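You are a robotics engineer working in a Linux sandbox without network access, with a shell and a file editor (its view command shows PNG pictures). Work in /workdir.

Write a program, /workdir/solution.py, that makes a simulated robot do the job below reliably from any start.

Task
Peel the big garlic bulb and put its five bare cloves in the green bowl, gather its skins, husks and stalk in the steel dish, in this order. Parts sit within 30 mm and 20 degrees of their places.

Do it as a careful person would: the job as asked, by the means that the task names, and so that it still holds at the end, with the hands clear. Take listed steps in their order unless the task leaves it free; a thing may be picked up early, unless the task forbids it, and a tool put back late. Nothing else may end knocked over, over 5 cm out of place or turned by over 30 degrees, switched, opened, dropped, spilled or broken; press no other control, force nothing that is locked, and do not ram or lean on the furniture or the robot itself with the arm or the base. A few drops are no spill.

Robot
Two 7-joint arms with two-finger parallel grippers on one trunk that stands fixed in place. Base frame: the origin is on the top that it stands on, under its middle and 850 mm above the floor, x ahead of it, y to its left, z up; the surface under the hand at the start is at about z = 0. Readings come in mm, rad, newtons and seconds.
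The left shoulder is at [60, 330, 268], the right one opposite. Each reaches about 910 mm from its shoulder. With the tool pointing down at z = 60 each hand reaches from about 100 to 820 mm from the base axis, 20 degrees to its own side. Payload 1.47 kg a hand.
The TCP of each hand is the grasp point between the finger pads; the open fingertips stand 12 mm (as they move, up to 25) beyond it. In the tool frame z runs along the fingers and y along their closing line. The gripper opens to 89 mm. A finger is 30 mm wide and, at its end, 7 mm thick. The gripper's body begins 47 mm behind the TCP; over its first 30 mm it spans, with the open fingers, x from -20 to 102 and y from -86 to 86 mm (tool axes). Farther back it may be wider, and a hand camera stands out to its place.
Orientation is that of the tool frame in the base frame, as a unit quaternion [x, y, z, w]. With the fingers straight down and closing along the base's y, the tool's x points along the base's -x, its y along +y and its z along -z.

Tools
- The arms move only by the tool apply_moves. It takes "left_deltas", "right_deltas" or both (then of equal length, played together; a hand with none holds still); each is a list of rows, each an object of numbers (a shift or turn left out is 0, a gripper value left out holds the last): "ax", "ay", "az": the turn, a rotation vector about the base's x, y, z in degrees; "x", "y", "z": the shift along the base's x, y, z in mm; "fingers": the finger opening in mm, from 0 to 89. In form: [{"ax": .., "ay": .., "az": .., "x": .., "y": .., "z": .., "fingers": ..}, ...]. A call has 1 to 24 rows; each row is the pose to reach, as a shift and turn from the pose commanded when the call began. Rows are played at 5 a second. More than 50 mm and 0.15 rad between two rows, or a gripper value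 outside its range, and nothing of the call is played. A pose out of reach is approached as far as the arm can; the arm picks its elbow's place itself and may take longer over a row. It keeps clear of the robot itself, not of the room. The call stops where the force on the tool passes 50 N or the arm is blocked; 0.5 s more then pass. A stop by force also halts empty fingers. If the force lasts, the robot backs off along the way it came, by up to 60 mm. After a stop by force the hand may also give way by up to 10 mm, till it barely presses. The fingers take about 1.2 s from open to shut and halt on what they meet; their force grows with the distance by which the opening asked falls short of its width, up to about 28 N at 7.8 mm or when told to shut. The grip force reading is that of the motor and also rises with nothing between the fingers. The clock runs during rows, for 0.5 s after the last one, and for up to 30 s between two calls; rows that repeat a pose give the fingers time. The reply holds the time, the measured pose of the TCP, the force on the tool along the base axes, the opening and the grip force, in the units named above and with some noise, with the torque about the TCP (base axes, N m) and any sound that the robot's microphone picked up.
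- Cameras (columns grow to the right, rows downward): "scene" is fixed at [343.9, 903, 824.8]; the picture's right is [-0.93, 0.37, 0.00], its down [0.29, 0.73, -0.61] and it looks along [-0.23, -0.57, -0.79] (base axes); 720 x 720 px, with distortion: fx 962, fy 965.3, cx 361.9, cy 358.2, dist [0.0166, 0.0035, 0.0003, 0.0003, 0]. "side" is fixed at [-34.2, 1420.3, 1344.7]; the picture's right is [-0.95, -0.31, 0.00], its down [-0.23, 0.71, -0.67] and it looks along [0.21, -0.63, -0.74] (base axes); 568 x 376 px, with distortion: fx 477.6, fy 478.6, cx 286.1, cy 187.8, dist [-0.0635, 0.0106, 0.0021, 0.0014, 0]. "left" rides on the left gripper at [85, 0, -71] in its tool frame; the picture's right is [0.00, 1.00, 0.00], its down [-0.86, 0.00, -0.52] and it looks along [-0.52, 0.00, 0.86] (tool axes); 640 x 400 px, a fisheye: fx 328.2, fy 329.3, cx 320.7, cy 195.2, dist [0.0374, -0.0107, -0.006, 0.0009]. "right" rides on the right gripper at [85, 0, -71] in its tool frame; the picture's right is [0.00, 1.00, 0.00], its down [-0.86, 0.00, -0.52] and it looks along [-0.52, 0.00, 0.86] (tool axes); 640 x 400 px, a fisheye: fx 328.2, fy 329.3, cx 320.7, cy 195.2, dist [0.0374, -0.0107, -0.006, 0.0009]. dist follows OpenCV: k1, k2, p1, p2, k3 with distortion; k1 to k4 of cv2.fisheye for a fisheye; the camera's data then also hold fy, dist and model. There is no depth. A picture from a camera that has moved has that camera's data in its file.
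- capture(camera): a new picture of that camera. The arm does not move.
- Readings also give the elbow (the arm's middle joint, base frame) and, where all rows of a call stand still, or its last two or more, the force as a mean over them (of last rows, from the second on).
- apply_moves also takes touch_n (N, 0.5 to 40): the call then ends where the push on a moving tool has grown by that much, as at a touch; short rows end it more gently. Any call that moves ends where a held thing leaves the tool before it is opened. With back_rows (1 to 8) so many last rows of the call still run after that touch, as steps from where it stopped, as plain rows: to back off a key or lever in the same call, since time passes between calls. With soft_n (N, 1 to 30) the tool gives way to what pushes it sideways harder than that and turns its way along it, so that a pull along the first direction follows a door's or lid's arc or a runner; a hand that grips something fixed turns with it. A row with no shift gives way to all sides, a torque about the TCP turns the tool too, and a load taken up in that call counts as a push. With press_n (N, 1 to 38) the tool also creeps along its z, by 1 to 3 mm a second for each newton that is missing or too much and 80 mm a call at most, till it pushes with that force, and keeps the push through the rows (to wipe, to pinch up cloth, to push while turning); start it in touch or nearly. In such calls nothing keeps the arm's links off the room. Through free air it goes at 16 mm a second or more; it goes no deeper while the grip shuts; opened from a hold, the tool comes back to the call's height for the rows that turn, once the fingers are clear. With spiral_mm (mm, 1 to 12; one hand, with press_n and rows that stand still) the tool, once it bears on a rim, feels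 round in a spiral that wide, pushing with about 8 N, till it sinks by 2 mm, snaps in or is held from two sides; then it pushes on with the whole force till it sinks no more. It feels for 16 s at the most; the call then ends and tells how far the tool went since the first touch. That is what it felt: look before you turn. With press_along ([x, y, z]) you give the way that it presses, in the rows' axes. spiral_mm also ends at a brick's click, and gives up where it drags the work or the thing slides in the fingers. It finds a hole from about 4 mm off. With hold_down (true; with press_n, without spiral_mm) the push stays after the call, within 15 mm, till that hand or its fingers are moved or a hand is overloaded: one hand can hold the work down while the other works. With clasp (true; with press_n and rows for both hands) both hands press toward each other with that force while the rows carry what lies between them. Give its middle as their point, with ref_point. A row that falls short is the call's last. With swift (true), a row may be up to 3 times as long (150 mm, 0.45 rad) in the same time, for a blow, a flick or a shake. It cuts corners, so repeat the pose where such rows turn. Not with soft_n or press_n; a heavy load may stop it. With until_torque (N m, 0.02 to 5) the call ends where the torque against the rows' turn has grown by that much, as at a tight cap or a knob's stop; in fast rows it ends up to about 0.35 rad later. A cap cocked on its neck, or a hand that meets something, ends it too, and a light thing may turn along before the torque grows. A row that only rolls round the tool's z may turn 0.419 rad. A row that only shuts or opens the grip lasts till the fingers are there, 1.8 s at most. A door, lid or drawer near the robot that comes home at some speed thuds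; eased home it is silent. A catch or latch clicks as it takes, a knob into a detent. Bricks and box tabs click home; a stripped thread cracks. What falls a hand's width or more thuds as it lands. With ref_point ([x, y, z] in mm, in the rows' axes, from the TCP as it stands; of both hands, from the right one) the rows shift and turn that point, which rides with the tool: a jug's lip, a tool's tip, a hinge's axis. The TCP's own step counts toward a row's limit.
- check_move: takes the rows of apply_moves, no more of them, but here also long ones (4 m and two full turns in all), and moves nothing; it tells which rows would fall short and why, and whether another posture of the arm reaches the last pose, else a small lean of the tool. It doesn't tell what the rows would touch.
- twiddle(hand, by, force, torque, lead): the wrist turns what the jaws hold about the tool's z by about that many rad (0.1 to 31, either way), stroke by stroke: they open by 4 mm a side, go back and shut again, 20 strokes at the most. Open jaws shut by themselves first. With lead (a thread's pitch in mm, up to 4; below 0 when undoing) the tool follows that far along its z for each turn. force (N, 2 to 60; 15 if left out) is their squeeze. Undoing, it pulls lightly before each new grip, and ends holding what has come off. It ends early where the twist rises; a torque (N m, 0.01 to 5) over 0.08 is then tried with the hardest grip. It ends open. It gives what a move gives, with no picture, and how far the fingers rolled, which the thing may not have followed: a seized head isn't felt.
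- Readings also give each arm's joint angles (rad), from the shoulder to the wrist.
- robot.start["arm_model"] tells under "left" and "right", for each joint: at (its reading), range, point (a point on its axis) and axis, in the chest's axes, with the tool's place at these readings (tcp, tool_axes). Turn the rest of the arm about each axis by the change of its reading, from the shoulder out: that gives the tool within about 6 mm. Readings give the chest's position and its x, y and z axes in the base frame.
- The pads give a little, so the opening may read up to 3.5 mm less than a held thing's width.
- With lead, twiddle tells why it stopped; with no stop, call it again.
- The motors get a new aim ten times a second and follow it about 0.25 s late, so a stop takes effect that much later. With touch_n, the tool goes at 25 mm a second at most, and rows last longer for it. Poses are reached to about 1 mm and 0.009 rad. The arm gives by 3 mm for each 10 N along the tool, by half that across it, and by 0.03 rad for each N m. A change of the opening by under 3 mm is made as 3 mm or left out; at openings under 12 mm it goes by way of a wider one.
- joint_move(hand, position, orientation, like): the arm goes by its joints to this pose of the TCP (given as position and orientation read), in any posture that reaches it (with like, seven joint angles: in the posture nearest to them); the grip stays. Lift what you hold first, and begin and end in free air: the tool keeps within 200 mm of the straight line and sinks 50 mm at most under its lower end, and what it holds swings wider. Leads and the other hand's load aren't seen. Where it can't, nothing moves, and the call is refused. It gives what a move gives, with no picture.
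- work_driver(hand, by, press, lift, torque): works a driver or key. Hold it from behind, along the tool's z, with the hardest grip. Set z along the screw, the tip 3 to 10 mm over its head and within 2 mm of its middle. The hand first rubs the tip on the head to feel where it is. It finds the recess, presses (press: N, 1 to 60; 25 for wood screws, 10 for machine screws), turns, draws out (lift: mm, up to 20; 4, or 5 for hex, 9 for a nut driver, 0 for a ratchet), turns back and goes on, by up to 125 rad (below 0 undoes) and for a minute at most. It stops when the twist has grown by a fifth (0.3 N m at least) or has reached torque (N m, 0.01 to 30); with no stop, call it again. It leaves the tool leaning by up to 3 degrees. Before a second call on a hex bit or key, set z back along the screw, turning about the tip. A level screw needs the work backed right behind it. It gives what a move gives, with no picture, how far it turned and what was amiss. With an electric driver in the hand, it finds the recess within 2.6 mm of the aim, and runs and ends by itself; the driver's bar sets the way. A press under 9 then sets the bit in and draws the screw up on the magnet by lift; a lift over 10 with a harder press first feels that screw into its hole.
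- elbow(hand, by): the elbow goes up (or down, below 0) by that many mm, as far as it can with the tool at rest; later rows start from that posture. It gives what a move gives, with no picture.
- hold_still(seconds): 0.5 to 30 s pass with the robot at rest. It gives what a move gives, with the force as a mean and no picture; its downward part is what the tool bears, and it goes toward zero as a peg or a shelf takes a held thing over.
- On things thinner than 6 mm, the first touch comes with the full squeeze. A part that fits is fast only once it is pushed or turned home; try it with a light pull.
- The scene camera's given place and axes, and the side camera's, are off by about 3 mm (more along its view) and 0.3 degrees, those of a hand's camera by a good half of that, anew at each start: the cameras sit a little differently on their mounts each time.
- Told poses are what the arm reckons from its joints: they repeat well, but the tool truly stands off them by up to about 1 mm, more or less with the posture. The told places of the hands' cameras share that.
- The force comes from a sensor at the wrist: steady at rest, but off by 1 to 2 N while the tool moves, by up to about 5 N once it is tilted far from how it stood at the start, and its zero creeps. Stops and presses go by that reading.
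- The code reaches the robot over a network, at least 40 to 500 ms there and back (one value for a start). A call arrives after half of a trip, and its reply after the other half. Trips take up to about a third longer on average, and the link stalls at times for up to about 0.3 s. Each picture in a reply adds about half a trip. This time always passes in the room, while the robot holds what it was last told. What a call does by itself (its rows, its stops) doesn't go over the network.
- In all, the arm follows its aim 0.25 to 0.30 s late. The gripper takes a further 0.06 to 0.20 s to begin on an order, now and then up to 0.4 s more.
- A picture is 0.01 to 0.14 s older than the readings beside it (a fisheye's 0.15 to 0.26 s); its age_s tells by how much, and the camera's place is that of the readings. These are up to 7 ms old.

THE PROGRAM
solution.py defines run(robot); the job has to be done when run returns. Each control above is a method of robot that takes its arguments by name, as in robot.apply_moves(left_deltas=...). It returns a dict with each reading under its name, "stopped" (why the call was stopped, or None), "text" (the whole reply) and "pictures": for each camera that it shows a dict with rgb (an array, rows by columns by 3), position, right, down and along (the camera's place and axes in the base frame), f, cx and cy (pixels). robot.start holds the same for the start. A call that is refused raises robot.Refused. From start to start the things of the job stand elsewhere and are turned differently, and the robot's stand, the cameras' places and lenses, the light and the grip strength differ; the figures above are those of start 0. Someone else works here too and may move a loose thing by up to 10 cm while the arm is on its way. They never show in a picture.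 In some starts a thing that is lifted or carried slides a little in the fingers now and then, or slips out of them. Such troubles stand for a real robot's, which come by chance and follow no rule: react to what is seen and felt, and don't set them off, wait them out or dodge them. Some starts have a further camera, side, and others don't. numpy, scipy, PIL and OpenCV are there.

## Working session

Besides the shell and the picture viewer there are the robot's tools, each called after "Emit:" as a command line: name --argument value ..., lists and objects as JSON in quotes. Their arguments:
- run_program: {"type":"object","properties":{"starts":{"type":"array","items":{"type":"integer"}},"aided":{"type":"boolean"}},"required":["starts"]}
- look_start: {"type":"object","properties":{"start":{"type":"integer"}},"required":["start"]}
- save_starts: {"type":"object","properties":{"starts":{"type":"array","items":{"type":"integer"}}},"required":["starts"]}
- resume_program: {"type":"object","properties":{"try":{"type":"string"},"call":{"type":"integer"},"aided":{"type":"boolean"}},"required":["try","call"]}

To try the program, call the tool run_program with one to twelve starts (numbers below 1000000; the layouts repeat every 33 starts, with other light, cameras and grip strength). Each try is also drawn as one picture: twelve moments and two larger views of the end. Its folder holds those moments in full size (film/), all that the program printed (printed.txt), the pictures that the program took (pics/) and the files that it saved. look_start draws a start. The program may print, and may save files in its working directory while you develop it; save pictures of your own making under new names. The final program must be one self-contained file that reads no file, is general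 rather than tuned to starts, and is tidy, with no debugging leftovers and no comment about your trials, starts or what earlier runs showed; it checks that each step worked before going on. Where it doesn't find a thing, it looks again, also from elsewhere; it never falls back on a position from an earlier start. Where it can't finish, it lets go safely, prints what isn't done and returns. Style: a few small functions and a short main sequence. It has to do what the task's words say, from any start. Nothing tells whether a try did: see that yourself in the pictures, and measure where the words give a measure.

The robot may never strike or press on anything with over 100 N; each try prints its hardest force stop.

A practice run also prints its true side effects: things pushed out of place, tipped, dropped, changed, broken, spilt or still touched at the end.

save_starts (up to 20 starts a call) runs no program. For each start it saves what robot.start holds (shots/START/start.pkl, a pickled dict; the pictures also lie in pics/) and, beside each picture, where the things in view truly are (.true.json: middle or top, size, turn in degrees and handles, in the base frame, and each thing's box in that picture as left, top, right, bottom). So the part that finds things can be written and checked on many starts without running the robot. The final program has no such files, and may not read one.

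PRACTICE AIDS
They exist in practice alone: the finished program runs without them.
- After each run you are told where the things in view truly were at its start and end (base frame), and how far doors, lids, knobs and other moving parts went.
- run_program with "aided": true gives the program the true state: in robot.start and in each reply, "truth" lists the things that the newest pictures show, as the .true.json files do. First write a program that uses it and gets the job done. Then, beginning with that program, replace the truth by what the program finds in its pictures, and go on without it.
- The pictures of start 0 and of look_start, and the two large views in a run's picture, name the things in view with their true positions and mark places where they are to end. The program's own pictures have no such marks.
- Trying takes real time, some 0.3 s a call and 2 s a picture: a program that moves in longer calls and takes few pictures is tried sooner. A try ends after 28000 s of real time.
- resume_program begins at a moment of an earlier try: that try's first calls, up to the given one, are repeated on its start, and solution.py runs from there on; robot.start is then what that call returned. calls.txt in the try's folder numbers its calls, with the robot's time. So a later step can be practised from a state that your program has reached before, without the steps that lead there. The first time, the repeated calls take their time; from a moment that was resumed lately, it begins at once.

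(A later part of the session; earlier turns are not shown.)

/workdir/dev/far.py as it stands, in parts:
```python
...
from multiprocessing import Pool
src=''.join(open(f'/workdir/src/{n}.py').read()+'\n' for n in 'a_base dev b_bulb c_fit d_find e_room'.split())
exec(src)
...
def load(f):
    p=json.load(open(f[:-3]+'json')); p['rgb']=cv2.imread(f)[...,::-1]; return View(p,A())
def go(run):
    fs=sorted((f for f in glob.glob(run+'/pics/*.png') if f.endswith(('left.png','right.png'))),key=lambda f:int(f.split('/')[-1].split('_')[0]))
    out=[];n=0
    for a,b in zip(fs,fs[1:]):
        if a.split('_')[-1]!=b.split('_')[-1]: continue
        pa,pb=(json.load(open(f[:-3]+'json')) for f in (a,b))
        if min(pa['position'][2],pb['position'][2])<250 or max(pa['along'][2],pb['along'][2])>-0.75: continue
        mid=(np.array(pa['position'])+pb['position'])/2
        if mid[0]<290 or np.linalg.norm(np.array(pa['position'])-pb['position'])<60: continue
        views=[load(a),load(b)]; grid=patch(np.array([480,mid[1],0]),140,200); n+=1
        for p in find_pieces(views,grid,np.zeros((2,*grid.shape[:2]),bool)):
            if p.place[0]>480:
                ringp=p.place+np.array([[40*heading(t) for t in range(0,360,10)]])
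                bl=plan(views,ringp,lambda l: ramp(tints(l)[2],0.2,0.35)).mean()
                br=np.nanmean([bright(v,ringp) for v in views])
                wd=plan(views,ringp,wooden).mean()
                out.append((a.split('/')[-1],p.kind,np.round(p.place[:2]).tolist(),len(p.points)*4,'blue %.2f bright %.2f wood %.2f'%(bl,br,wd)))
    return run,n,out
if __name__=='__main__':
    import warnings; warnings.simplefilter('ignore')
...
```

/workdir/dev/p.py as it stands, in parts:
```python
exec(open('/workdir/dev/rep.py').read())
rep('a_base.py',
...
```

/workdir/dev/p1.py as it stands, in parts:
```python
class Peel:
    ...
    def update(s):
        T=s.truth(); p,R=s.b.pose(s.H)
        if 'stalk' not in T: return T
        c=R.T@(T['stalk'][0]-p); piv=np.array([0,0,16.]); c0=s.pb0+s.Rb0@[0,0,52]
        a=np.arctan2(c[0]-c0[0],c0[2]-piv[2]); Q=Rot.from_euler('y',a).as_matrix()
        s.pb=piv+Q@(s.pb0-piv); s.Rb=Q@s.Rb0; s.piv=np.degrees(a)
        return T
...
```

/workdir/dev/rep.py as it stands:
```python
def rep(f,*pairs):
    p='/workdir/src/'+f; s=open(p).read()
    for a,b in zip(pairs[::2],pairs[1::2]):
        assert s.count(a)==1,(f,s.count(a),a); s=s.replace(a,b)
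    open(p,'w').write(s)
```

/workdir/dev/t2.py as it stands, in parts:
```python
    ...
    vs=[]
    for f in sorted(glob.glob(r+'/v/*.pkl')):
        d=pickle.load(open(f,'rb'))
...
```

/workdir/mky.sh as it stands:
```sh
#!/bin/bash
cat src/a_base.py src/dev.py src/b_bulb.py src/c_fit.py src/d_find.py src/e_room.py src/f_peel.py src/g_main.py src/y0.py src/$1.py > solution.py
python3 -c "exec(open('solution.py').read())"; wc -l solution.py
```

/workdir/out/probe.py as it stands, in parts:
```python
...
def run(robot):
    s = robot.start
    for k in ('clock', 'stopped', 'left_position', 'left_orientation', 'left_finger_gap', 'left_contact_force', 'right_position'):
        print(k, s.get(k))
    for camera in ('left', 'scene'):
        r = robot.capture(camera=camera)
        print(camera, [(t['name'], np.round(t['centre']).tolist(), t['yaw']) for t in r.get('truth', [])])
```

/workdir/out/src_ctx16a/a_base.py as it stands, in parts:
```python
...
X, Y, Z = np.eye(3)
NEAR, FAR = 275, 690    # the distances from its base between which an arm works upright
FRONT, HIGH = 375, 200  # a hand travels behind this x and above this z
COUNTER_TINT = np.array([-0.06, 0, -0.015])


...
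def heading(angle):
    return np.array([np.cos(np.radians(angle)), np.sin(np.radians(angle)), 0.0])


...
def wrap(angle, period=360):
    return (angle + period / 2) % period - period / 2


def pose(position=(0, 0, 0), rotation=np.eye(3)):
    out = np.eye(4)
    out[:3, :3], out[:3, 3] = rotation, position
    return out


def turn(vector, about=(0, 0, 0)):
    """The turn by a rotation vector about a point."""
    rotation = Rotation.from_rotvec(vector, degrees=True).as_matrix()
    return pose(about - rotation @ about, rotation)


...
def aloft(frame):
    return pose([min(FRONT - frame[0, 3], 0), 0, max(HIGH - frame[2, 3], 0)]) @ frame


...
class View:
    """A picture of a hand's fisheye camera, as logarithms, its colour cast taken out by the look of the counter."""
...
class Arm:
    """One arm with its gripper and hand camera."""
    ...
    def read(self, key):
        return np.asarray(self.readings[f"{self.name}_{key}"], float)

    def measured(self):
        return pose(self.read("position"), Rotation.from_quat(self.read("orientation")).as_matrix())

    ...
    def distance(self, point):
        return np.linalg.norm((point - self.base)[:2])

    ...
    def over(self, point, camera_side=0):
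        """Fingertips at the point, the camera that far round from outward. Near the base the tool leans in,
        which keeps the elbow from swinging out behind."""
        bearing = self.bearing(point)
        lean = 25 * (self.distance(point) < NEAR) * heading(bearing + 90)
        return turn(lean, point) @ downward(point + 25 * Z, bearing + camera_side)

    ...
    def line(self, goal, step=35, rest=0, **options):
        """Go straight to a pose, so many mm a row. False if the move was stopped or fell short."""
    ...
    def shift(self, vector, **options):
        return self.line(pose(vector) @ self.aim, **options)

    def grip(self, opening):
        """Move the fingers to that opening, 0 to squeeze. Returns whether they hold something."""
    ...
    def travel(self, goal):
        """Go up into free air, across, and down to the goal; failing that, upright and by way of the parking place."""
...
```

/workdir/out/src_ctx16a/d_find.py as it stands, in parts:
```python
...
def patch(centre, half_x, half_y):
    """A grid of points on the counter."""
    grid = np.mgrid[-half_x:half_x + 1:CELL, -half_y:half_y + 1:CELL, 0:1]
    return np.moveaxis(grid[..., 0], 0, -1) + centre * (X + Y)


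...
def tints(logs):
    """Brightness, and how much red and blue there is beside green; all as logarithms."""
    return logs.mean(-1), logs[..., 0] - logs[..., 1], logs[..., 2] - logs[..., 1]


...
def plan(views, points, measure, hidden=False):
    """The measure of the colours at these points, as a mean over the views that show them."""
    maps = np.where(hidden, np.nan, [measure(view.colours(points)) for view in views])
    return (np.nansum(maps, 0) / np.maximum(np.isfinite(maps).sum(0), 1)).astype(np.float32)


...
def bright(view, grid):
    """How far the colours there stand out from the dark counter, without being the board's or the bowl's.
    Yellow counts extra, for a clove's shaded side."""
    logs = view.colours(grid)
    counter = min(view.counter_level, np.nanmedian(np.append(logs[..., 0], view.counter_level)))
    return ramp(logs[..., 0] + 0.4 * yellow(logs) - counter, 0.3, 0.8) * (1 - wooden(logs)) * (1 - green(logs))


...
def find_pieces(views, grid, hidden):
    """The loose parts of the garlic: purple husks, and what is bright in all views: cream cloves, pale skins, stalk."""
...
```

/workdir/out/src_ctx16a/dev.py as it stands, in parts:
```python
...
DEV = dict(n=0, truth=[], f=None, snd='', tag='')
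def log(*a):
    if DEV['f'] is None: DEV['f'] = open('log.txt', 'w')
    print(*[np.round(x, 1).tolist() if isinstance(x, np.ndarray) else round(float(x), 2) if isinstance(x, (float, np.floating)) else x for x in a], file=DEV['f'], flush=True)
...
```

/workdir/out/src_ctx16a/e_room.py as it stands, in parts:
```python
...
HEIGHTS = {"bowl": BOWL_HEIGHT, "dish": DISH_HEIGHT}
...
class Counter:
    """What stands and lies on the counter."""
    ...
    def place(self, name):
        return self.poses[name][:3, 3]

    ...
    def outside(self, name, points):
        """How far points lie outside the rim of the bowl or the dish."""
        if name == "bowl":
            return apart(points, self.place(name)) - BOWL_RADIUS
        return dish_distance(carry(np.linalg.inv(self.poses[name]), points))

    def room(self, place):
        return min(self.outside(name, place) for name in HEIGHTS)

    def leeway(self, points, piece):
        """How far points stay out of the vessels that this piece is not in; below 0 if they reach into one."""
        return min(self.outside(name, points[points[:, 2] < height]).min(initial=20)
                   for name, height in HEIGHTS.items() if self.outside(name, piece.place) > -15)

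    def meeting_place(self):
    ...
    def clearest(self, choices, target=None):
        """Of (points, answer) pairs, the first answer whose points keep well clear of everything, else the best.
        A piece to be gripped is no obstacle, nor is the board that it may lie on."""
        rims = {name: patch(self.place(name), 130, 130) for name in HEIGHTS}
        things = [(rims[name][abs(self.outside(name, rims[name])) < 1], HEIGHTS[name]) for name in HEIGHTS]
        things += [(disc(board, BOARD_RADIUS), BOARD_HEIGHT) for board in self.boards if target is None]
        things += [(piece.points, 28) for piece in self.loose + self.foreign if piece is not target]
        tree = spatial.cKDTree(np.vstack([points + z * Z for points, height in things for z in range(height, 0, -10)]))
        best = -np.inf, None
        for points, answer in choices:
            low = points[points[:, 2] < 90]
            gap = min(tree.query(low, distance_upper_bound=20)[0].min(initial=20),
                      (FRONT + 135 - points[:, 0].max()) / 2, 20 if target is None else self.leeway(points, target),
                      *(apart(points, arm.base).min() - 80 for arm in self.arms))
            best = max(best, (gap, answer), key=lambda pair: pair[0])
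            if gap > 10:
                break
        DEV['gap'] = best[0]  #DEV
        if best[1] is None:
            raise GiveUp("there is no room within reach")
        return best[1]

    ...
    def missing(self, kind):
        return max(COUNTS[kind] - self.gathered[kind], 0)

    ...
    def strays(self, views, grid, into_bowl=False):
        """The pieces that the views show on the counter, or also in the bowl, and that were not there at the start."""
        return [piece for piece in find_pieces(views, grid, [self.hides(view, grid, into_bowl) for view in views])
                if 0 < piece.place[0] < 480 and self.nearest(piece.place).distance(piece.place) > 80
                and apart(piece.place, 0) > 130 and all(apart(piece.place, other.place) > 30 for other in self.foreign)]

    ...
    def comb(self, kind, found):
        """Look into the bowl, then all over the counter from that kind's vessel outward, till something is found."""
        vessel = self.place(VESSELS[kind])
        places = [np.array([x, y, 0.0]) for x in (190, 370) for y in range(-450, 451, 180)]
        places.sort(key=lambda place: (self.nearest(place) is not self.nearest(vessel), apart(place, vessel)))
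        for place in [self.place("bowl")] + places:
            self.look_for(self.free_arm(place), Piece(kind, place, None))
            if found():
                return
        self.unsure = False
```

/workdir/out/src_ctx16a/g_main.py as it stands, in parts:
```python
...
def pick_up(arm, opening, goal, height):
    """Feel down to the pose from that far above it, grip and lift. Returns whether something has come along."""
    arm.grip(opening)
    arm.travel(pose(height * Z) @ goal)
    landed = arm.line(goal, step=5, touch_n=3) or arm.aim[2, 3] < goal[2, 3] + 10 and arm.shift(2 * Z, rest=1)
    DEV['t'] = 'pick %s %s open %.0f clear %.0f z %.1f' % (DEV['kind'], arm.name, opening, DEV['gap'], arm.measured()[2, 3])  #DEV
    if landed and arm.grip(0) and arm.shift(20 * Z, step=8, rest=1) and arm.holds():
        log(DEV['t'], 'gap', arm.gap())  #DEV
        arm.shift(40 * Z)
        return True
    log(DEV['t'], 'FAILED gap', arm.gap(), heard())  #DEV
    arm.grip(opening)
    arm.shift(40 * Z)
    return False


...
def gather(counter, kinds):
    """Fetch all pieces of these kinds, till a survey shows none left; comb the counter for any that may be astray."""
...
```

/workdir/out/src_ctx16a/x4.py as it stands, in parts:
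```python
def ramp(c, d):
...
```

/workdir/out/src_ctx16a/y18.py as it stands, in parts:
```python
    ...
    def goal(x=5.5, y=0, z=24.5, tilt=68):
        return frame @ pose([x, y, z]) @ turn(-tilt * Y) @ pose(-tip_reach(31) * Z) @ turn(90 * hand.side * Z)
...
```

```bash
cd /workdir && ls -d runs/*/v | wc -l; ls runs/*/v/001.pkl | wc -l; cat > dev/far2.py <<'E'
import sys, glob, json, re, pickle
from multiprocessing import Pool
src=''.join(open(f'/workdir/src/{n}.py').read()+'\n' for n in 'a_base dev b_bulb c_fit d_find e_room'.split())
exec(src)
class A:
    camera_offset=np.zeros(3)
    def __init__(s,g): s.g=g
    def gap(self): return self.g
def go(run):
    try: ds=[pickle.load(open(f,'rb')) for f in sorted(glob.glob(run+'/v/*.pkl'))]
    except Exception as e: return run,0,[]
    out=[];n=0
    for k,(a,b) in enumerate(zip(ds,ds[1:])):
        if a['arm']!=b['arm'] or a['tag']!=b['tag'] or a['tag'] not in('survey','stock','piece'): continue
        mid=(np.array(a['pic']['position'])+b['pic']['position'])/2
        if a['tag']=='piece' and (mid[0]<330 or k%2): continue
        views=[View(d['pic'],A(d['read'][d['arm']+'_finger_gap'])) for d in (a,b)]
        grid=patch(np.array([480,mid[1],0]),140,200 if a['tag']=='piece' else 500); n+=1
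        for p in find_pieces(views,grid,np.zeros((2,*grid.shape[:2]),bool)):
            if p.place[0]>480:
                ringp=p.place+np.array([[40*heading(t) for t in range(0,360,10)]])
                bl=plan(views,ringp,lambda l: ramp(tints(l)[2],0.2,0.35)).mean()
                br=np.nanmean([bright(v,ringp) for v in views])
                out.append((k,a['tag'],p.kind,np.round(p.place[:2]).tolist(),len(p.points)*4,'blue %.2f bright %.2f'%(bl,br)))
    return run,n,out
if __name__=='__main__':
    import warnings; warnings.simplefilter('ignore')
    runs=sorted({f.rsplit('/',2)[0] for f in glob.glob('runs/*/v/004.pkl')},key=lambda r:-int(r.split('/')[1].split('_')[0]))[:90]
    tot=0
    with Pool(2) as P:
        for run,n,out in P.imap(go,runs):
            tot+=n
            if out: print(run,int(run.split('start')[1])%33,n,len(out),flush=True)
            for o in out[:4]: print('   ',*o,flush=True)
    print(len(runs),tot)
E
time timeout 280 python3 dev/far2.py
```

```text
175
163
90 1293
real	0m46.179s
user	1m19.960s
sys	0m6.182s
```

```bash
cd /workdir && python3 - <<'E'
exec(open('/workdir/dev/rep.py').read())
rep('a_base.py','''FRONT, HIGH = 375, 200  # a hand travels behind this x and above this z
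''','''FRONT, HIGH = 375, 200  # a hand travels behind this x and above this z
CURTAIN, WALL = 510, 590  # a hand keeps behind the first x unless a piece lies there, and always behind the second
''')
rep('a_base.py','''        which keeps the elbow from swinging out behind."""
        bearing = self.bearing(point)
        lean = 25 * (self.distance(point) < NEAR) * heading(bearing + 90)
''','''        which keeps the elbow from swinging out behind; near the wall it leans away from that."""
        bearing = self.bearing(point)
        lean = 25 * (self.distance(point) < NEAR) * heading(bearing + 90) - 20 * (point[0] > WALL - 75) * Y
''')
rep('a_base.py','''NEAR, FAR = 275, 690    # the''','''NEAR, FAR = 275, 690      # the''')
rep('a_base.py','''FRONT, HIGH = 375, 200  # a''','''FRONT, HIGH = 375, 200    # a''')
rep('e_room.py','''        best = -np.inf, None
''','''        best, limit = (-np.inf, None), CURTAIN if target is None else np.clip(target.place[0] + 75, CURTAIN, WALL)
''')
rep('e_room.py','''(FRONT + 135 - points[:, 0].max()) / 2,''','''(limit - points[:, 0].max()) / 2,''')
rep('e_room.py','''if 0 < piece.place[0] < 480 and''','''if 0 < piece.place[0] < WALL and''')
rep('e_room.py','''for x in (190, 370) for y''','''for x in (190, 370, 480) for y''')
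rep('g_main.py','''        arm.shift(40 * Z)
        return True''','''        arm.shift((height + 5) * Z)
        return True''')
rep('g_main.py','''    arm.grip(opening)
    arm.shift(40 * Z)
    return False''','''    arm.grip(opening)
    arm.shift((height + 5) * Z)
    return False''')
E
cat > src/y22.py <<'E'


def run(robot):
    global deliver
    readings = dict(robot.start); readings.setdefault('arm_model', pickle.load(open('/workdir/shots/5/start.pkl', 'rb'))['arm_model'])
    counter = Counter([Arm(robot, n, readings) for n in ("left", "right")])
    counter.poses = dict(bowl=pose([394, -206, 0]), dish=pose([238, 82, 0]) @ turn(-112 * Z), bulb=pose([178, -113, 0]))
    counter.boards = [counter.place('bulb')]
    counter.gathered.update(clove=4, skin=2, husk=5, stalk=1)
    places = [np.array([x, y, 0.]) for x, y in ((535, -380), (568, -330), (520, -205), (560, -60), (490, 40))]
    real = deliver
    def drop(counter, arm, kind, alone):
        log('    T', [(t['name'][-4:], t['centre'][:2], t['yaw'], round(counter.room(np.array(t['centre'])))) for t in DEV['truth'] if t['name'][-4:] in ('dish', 'bowl') or t['name'][-5:] == 'clove' and counter.outside('bowl', np.array(t['centre'])) > -5], readings['clock'])
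        if not places: return real(counter, arm, kind, alone)
        p = places.pop(0); g = arm.over(p + 8 * Z, wrap(180 - arm.bearing(p)) if p[1] != -205 else 90)
        arm.travel(pose(80 * Z) @ g); arm.line(g, step=5, touch_n=2); arm.grip(arm.gap() + 14); arm.shift(80 * Z)
        log('PUT at', p[:2], arm.measured()[:3, 3])
        return np.array([300., -400, 0])
    deliver = drop
    for _ in range(3):
        if counter.missing('clove'): gather(counter, ['clove'])
    log('END', counter.gathered)
E
./mky.sh y22; tail -3 runs/132_start19805/calls.txt
```

```text
1541 solution.py
1055 2118.0 s capture
1056 2125.3 s joint_move
1057 2125.7 s capture
```

Emit:
resume_program --try "132_start19805" --call 1056 --aided true

```text
start 19805: the program crashed; ended at 2481 s after 148 calls; force stops 4, the hardest at 89 N; side effects: none; picture: runs/133_start19805/film.png
truly, at the start (base frame, mm): bowl middle [394.0, -206.0, 34.0], turned -1.0 degrees; steel dish middle [238.0, 82.0, 30.0], turned -112.0 degrees; purple garlic husk middle [185.0, -129.0, 38.0], turned -91.0 degrees; purple garlic husk middle [195.0, -114.0, 38.0], turned -91.0 degrees; purple garlic husk middle [186.0, -98.0, 38.0], turned -91.0 degrees; purple garlic husk middle [164.0, -100.0, 38.0], turned -91.0 degrees; purple garlic husk middle [164.0, -126.0, 38.0], turned -91.0 degrees; big garlic skin middle [178.0, -129.0, 32.0], turned -91.0 degrees; big garlic skin middle [179.0, -98.0, 32.0], turned -91.0 degrees; big garlic stalk middle [178.0, -113.0, 52.0], turned -91.0 degrees; little garlic board middle [178.0, -113.0, 4.0], turned -91.0 degrees
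truly, at the end (base frame, mm): bowl middle [394.0, -206.0, 34.0], turned -1.0 degrees; big garlic clove middle [401.0, -191.0, 12.0], turned -162.0 degrees; big garlic clove middle [583.0, -378.0, 8.0], turned 103.0 degrees; big garlic clove middle [410.0, -216.0, 15.0], turned -147.0 degrees; big garlic clove middle [373.0, -211.0, 9.0], turned -57.0 degrees; big garlic clove middle [390.0, -208.0, 16.0], turned -105.0 degrees; steel dish middle [238.0, 82.0, 30.0], turned -112.0 degrees; purple garlic husk middle [288.0, 118.0, 15.0], turned 53.0 degrees; purple garlic husk middle [197.0, 93.0, 13.0], turned -166.0 degrees; purple garlic husk middle [227.0, 142.0, 25.0], turned 13.0 degrees; purple garlic husk middle [186.0, 54.0, 17.0], turned -157.0 degrees; purple garlic husk middle [287.0, 90.0, 16.0], turned 76.0 degrees; big garlic skin middle [242.0, 113.0, 19.0], turned 50.0 degrees; big garlic skin middle [257.0, 42.0, 24.0], turned 174.0 degrees; big garlic stalk middle [225.0, 70.0, 11.0], turned 28.0 degrees; garlic bulb middle [290.0, 661.0, 27.0], turned -109.0 degrees
At 2348 s the right hand has lost its hold.
At 2376 s the right hand has lost its hold.
At 2409 s the right hand has lost its hold.
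At 2439 s the right hand has lost its hold.
Traceback (most recent call last):
  File "solution.py", line 1540, in run
    if counter.missing('clove'): gather(counter, ['clove'])
                                 ~~~~~~^^^^^^^^^^^^^^^^^^^^
  File "solution.py", line 1427, in gather
    fetch(counter, min(lying(), key=rank))
    ~~~~~^^^^^^^^^^^^^^^^^^^^^^^^^^^^^^^^^
  File "solution.py", line 1409, in fetch
    if pick_up(arm, opening, goal, 35 if counter.room(piece.place) > 60 else BOWL_HEIGHT + 5):
       ~~~~~~~^^^^^^^^^^^^^^^^^^^^^^^^^^^^^^^^^^^^^^^^^^^^^^^^^^^^^^^^^^^^^^^^^^^^^^^^^^^^^^^
  File "solution.py", line 1316, in pick_up
    arm.travel(pose(height * Z) @ goal)
    ~~~~~~~~~~^^^^^^^^^^^^^^^^^^^^^^^^^
  File "solution.py", line 259, in travel
    raise GiveUp(f"the {self.name} arm's way is blocked")
<run_path>.GiveUp: the right arm's way is blocked
```

```bash
cd /workdir && cp out/final_v2.py solution.py; cut -c1-230 runs/133_start19805/log.txt
```

```text
stock [] {'clove': 4, 'skin': 2, 'husk': 5, 'stalk': 1}
  look 6 clove [394.0, -206.0] clove [-1, 3] [984, 43, 28] (clove 6)
  look 10 clove [370.0, -270.0] 
  look 12 clove [489.0, -253.0] clove [2, 0] [208, 22, 9] (clove 1)
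pick clove right open 43 clear 6 z 26.5 gap 28.5
    T [('bowl', [394.0, -206.0], -1.0, -76), ('love', [490.0, -253.0], 28.0, 31), ('dish', [238.0, 82.0], -112.0, -85)] 2207.4
  ODD right 2224.2 [-0.2, 0.3, 0.1, 2.5, 0.3, -0.0, 2.7] [526.4, -380.0, 31.5] [0.3, -0.0, -0.9]
PUT at [535.0, -380.0] [526.6, -379.9, 110.9]
  look 16 clove [300.0, -400.0] 
stock [('clove', [396.0, -202.0])] {'clove': 4, 'skin': 2, 'husk': 5, 'stalk': 1}
  look 22 clove [394.0, -206.0] clove [-1, 3] [1012, 43, 28] (clove 6)
  look 26 clove [370.0, -270.0] 
  look 30 clove [480.0, -270.0] 
  look 32 clove [531.0, -379.0] clove [1, 0] [416, 21, 19] (clove 5)
  ODD right 2341.4 [-0.0, 0.1, -0.1, 2.5, 0.3, 0.1, -2.9] [523.6, -379.4, 68.5] [0.3, 0.0, -0.9]
  SHORT right 2346.1 8.92 [523.6, -379.4, 33.5] [-0.3, 0.2, 0.2, 2.6, 0.2, -0.0, -2.8]
  STOP right 2347.6 stopped in row 4 (right hand): the held thing left the tool; the commanded pose is now the
pick clove right open 43 clear 13 z 33.6 FAILED gap 0.0 
  look 34 clove [532.0, -380.0] clove [6, -7] [444, 22, 19] (clove 4)
  ODD right 2370.3 [-0.2, 0.2, 0.1, 2.5, 0.2, 0.1, 2.4] [529.5, -387.7, 67.1] [0.3, 0.0, -0.9]
  SHORT right 2374.7 7.21 [529.5, -387.7, 32.1] [-0.2, 0.3, 0.1, 2.5, 0.3, 0.0, 2.4]
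  STOP right 2376.2 stopped in row 3 (right hand): the held thing left the tool; the commanded pose is now the
pick clove right open 45 clear 14 z 32.7 FAILED gap 0.0 
  look 36 clove [538.0, -386.0] clove [10, 0] [456, 23, 19] (clove 5)
  ODD right 2401.8 [-0.2, 0.2, 0.1, 2.5, 0.2, 0.1, 1.9] [536.5, -393.1, 68.2] [0.3, -0.0, -0.9]
  STOP right 2409.3 stopped in row 1 (right hand): the held thing left the tool; the commanded pose is now the
pick clove right open 47 clear 1 z 35.2 FAILED gap 0.0 
  look 38 clove [547.0, -386.0] clove [7, 0] [448, 23, 19] (clove 5)
  ODD right 2435.0 [-0.1, 0.2, 0.0, 2.5, 0.2, 0.1, -2.3] [541.3, -380.4, 68.7] [0.3, -0.0, -0.9]
  STOP right 2439.4 stopped in row 1 (right hand): the held thing left the tool; the commanded pose is now the
pick clove right open 45 clear -4 z 34.1 FAILED gap 0.0 
  look 40 clove [554.0, -386.0] clove [22, 7] [452, 22, 20] (clove 7)
  STOP right 2458.9 stopped in row 7 (right hand): the force on the tool passed its limit at 50 N (the reading
  ODD right 2458.9 [-0.2, 0.2, 0.1, 2.5, 0.2, 0.2, 1.4] [567.8, -386.5, 68.6] [0.3, -0.0, -0.9]
  STOP right 2465.3 stopped in row 7 (right hand): the force on the tool passed its limit at 50 N (the reading
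  ODD right 2465.3 [-0.2, 0.2, 0.1, 2.5, 0.2, 0.2, 1.4] [567.8, -386.5, 68.6] [0.3, -0.0, -0.9]
  STOP right 2467.0 stopped in row 3 (right hand): the force on the tool passed its limit at 51 N (the reading
  STOP right 2480.5 stopped in row 7 (right hand): the force on the tool passed its limit at 89 N (the reading
  ODD right 2480.5 [-0.2, 0.2, 0.1, 2.5, 0.2, 0.1, 1.3] [567.8, -386.5, 68.6] [0.3, -0.0, -0.9]
```

View /workdir/runs/133_start19805/film.png

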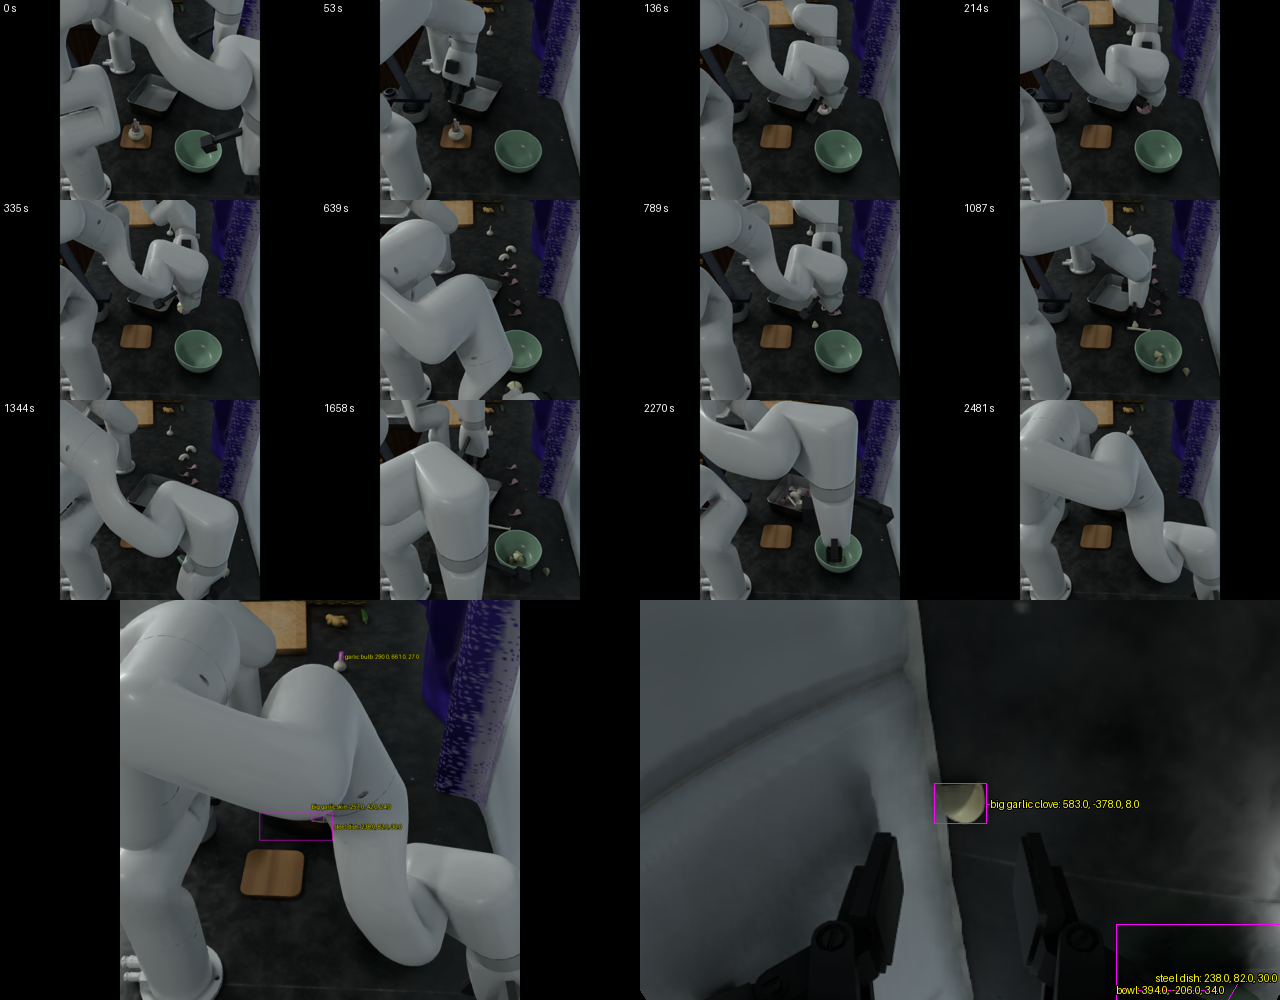

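```bash
cd /workdir && cp out/src_ctx16a/{a_base,e_room,g_main}.py src/ && python3 - <<'E'
exec(open('/workdir/dev/rep.py').read())
rep('a_base.py','''NEAR, FAR = 275, 690    # the distances from its base between which an arm works upright
FRONT, HIGH = 375, 200  # a hand travels behind this x and above this z
''','''NEAR, FAR = 275, 690    # the distances from its base between which an arm works upright
FRONT, HIGH = 375, 200  # a hand travels behind this x and above this z
BRINK, WALL = 510, 585  # things are worked on behind this x, so that a hand over them stays behind that one
''')
rep('e_room.py','''        """How far points stay out of the vessels that this piece is not in; below 0 if they reach into one."""
        return min(self.outside(name, points[points[:, 2] < height]).min(initial=20)
                   for name, height in HEIGHTS.items() if self.outside(name, piece.place) > -15)
''','''        """How far points stay off the wall and the vessels that this piece is not in; below 0 if they reach in."""
        gaps = [self.outside(name, points[points[:, 2] < height]).min(initial=20)
                for name, height in HEIGHTS.items() if self.outside(name, piece.place) > -15]
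        return min(WALL - points[:, 0].max(), *gaps)
''')
rep('e_room.py','''        best = -np.inf, None
''','''        limit = BRINK if target is None else max(BRINK, target.place[0] + WALL - BRINK)
        best = -np.inf, None
''')
rep('e_room.py','''(FRONT + 135 - points[:, 0].max()) / 2,''','''(limit - points[:, 0].max()) / 2,''')
rep('e_room.py','''if 0 < piece.place[0] < 480 and''','''if 0 < piece.place[0] < BRINK and''')
rep('e_room.py','''for x in (190, 370) for y''','''for x in (190, 390) for y''')
rep('g_main.py','''    """Feel down to the pose from that far above it, grip and lift. Returns whether something has come along."""
    arm.grip(opening)
    arm.travel(pose(height * Z) @ goal)
    landed = arm.line(goal, step=5, touch_n=3) or arm.aim[2, 3] < goal[2, 3] + 10 and arm.shift(2 * Z, rest=1)
''','''    """Feel down to the pose from that far above it, near the wall all the way, then grip and lift.
    Returns whether something has come along."""
    above = pose(height * Z) @ goal
    arm.grip(opening)
    arm.travel(aloft(above) if goal[0, 3] > FRONT + 60 else above)
    landed = arm.line(above, step=5, touch_n=5) and arm.line(goal, step=5, touch_n=3)
    landed = landed or arm.aim[2, 3] < goal[2, 3] + 10 and arm.shift(2 * Z, rest=1)
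''')
rep('g_main.py','''        arm.shift(40 * Z)
        return True''','''        arm.shift((height + 5) * Z)
        return True''')
rep('g_main.py','''    arm.grip(opening)
    arm.shift(40 * Z)
    return False''','''    arm.grip(opening)
    arm.shift((height + 5) * Z)
    return False''')
rep('y22.py','((535, -380), (568, -330), (520, -205), (560, -60), (490, 40))','((500, -350),)')
E
./mkfinal.sh; awk 'length>120' out/final.py; python3 dev/unused.py; diff out/final_v2.py out/final.py; ./mky.sh y22
```

```text
1364 /workdir/out/final.py
97:        self.logs = np.log(cv2.GaussianBlur(np.float32(picture["rgb"]), (0, 0), 0.8) + 12)
102:        self.slopes = [cv2.Sobel(np.log(np.exp(self.logs) + 13), -1, dx, 1 - dx) / 8 for dx in (1, 0)]
python3.13: No module named pyflakes
unused ['numpy']
undefined set()
17a18
> BRINK, WALL = 510, 585  # things are worked on behind this x, so that a hand over them stays behind that one
708,710c709,712
<         """How far points stay out of the vessels that this piece is not in; below 0 if they reach into one."""
<         return min(self.outside(name, points[points[:, 2] < height]).min(initial=20)
<                    for name, height in HEIGHTS.items() if self.outside(name, piece.place) > -15)
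---
>         """How far points stay off the wall and the vessels that this piece is not in; below 0 if they reach in."""
>         gaps = [self.outside(name, points[points[:, 2] < height]).min(initial=20)
>                 for name, height in HEIGHTS.items() if self.outside(name, piece.place) > -15]
>         return min(WALL - points[:, 0].max(), *gaps)
739a742
>         limit = BRINK if target is None else max(BRINK, target.place[0] + WALL - BRINK)
744c747
<                       (FRONT + 135 - points[:, 0].max()) / 2, 20 if target is None else self.leeway(points, target),
---
>                       (limit - points[:, 0].max()) / 2, 20 if target is None else self.leeway(points, target),
786c789
<                 if 0 < piece.place[0] < 480 and self.nearest(piece.place).distance(piece.place) > 80
---
>                 if 0 < piece.place[0] < BRINK and self.nearest(piece.place).distance(piece.place) > 80
817c820
<         places = [np.array([x, y, 0.0]) for x in (190, 370) for y in range(-450, 451, 180)]
---
>         places = [np.array([x, y, 0.0]) for x in (190, 390) for y in range(-450, 451, 180)]
1212c1215,1217
<     """Feel down to the pose from that far above it, grip and lift. Returns whether something has come along."""
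---
>     """Feel down to the pose from that far above it, near the wall all the way, then grip and lift.
>     Returns whether something has come along."""
>     above = pose(height * Z) @ goal
1214,1215c1219,1221
<     arm.travel(pose(height * Z) @ goal)
<     landed = arm.line(goal, step=5, touch_n=3) or arm.aim[2, 3] < goal[2, 3] + 10 and arm.shift(2 * Z, rest=1)
---
>     arm.travel(aloft(above) if goal[0, 3] > FRONT + 60 else above)
>     landed = arm.line(above, step=5, touch_n=5) and arm.line(goal, step=5, touch_n=3)
>     landed = landed or arm.aim[2, 3] < goal[2, 3] + 10 and arm.shift(2 * Z, rest=1)
1217c1223
<         arm.shift(40 * Z)
---
>         arm.shift((height + 5) * Z)
1220c1226
<     arm.shift(40 * Z)
---
>     arm.shift((height + 5) * Z)
1546 solution.py
```

Emit:
resume_program --try "132_start19805" --call 1056 --aided true

```text
start 19805: the program ran to its end; ended at 2387 s after 110 calls; force stops 0; side effects: none; picture: runs/134_start19805/film.png
truly, at the start (base frame, mm): bowl middle [394.0, -206.0, 34.0], turned -1.0 degrees; steel dish middle [238.0, 82.0, 30.0], turned -112.0 degrees; purple garlic husk middle [185.0, -129.0, 38.0], turned -91.0 degrees; purple garlic husk middle [195.0, -114.0, 38.0], turned -91.0 degrees; purple garlic husk middle [186.0, -98.0, 38.0], turned -91.0 degrees; purple garlic husk middle [164.0, -100.0, 38.0], turned -91.0 degrees; purple garlic husk middle [164.0, -126.0, 38.0], turned -91.0 degrees; big garlic skin middle [178.0, -129.0, 32.0], turned -91.0 degrees; big garlic skin middle [179.0, -98.0, 32.0], turned -91.0 degrees; big garlic stalk middle [178.0, -113.0, 52.0], turned -91.0 degrees; little garlic board middle [178.0, -113.0, 4.0], turned -91.0 degrees
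truly, at the end (base frame, mm): bowl middle [394.0, -206.0, 34.0], turned -1.0 degrees; big garlic clove middle [402.0, -190.0, 12.0], turned -171.0 degrees; big garlic clove middle [377.0, -238.0, 14.0], turned 45.0 degrees; big garlic clove middle [410.0, -216.0, 15.0], turned -147.0 degrees; big garlic clove middle [372.0, -211.0, 9.0], turned -58.0 degrees; big garlic clove middle [390.0, -208.0, 15.0], turned 44.0 degrees; steel dish middle [238.0, 82.0, 30.0], turned -112.0 degrees; purple garlic husk middle [288.0, 118.0, 15.0], turned 53.0 degrees; purple garlic husk middle [197.0, 93.0, 13.0], turned -166.0 degrees; purple garlic husk middle [227.0, 142.0, 25.0], turned 13.0 degrees; purple garlic husk middle [186.0, 54.0, 17.0], turned -157.0 degrees; purple garlic husk middle [287.0, 90.0, 16.0], turned 76.0 degrees; big garlic skin middle [242.0, 113.0, 19.0], turned 50.0 degrees; big garlic skin middle [257.0, 42.0, 24.0], turned 174.0 degrees; big garlic stalk middle [225.0, 70.0, 11.0], turned 28.0 degrees; garlic bulb middle [290.0, 661.0, 27.0], turned -109.0 degrees
```

```bash
cd /workdir && cp out/final_v2.py solution.py; cut -c1-230 runs/134_start19805/log.txt
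```

```text
stock [] {'clove': 4, 'skin': 2, 'husk': 5, 'stalk': 1}
  look 6 clove [394.0, -206.0] clove [-1, 3] [1004, 43, 28] (clove 6)
  look 10 clove [390.0, -270.0] 
  look 12 clove [488.0, -253.0] clove [2, 0] [216, 23, 9] (clove 1)
pick clove right open 43 clear 6 z 26.5 gap 28.0
    T [('bowl', [394.0, -206.0], -1.0, -76), ('love', [490.0, -253.0], 28.0, 31), ('dish', [238.0, 82.0], -112.0, -85)] 2214.9
  ODD right 2224.8 [-0.1, -0.5, 0.1, 2.6, 0.0, 1.0, 3.1] [375.0, -350.0, 200.0] [0.0, 0.0, -1.0]
PUT at [500.0, -350.0] [499.8, -350.4, 113.0]
  look 16 clove [300.0, -400.0] 
stock [('clove', [396.0, -203.0])] {'clove': 4, 'skin': 2, 'husk': 5, 'stalk': 1}
  look 22 clove [394.0, -206.0] clove [-2, 3] [1072, 45, 28] (clove 6)
  look 26 clove [390.0, -270.0] 
  look 28 clove [495.0, -350.0] clove [2, 0] [388, 21, 18] (clove 4)
pick clove right open 41 clear 10 z 26.0 gap 24.5
    T [('bowl', [394.0, -206.0], -1.0, -76), ('love', [500.0, -351.0], 67.0, 104), ('dish', [238.0, 82.0], -112.0, -85)] 2343.9
   put True 17.97 [384.3, -213.4, 69.7] 2361.0
stock [('clove', [396.0, -202.0])] {'clove': 5, 'skin': 2, 'husk': 5, 'stalk': 1}
END {'clove': 5, 'skin': 2, 'husk': 5, 'stalk': 1}
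```

```bash
cd /workdir && cp out/final.py out/final_v3.py && cp out/final_v3.py solution.py && rm -rf out/src_ctx16b && cp -r src out/src_ctx16b && md5sum solution.py && grep -c "DEV\|truth\|open(" solution.py
```

```text
a0329c5310e32da0dc6ee476068d58c3  solution.py
0
```

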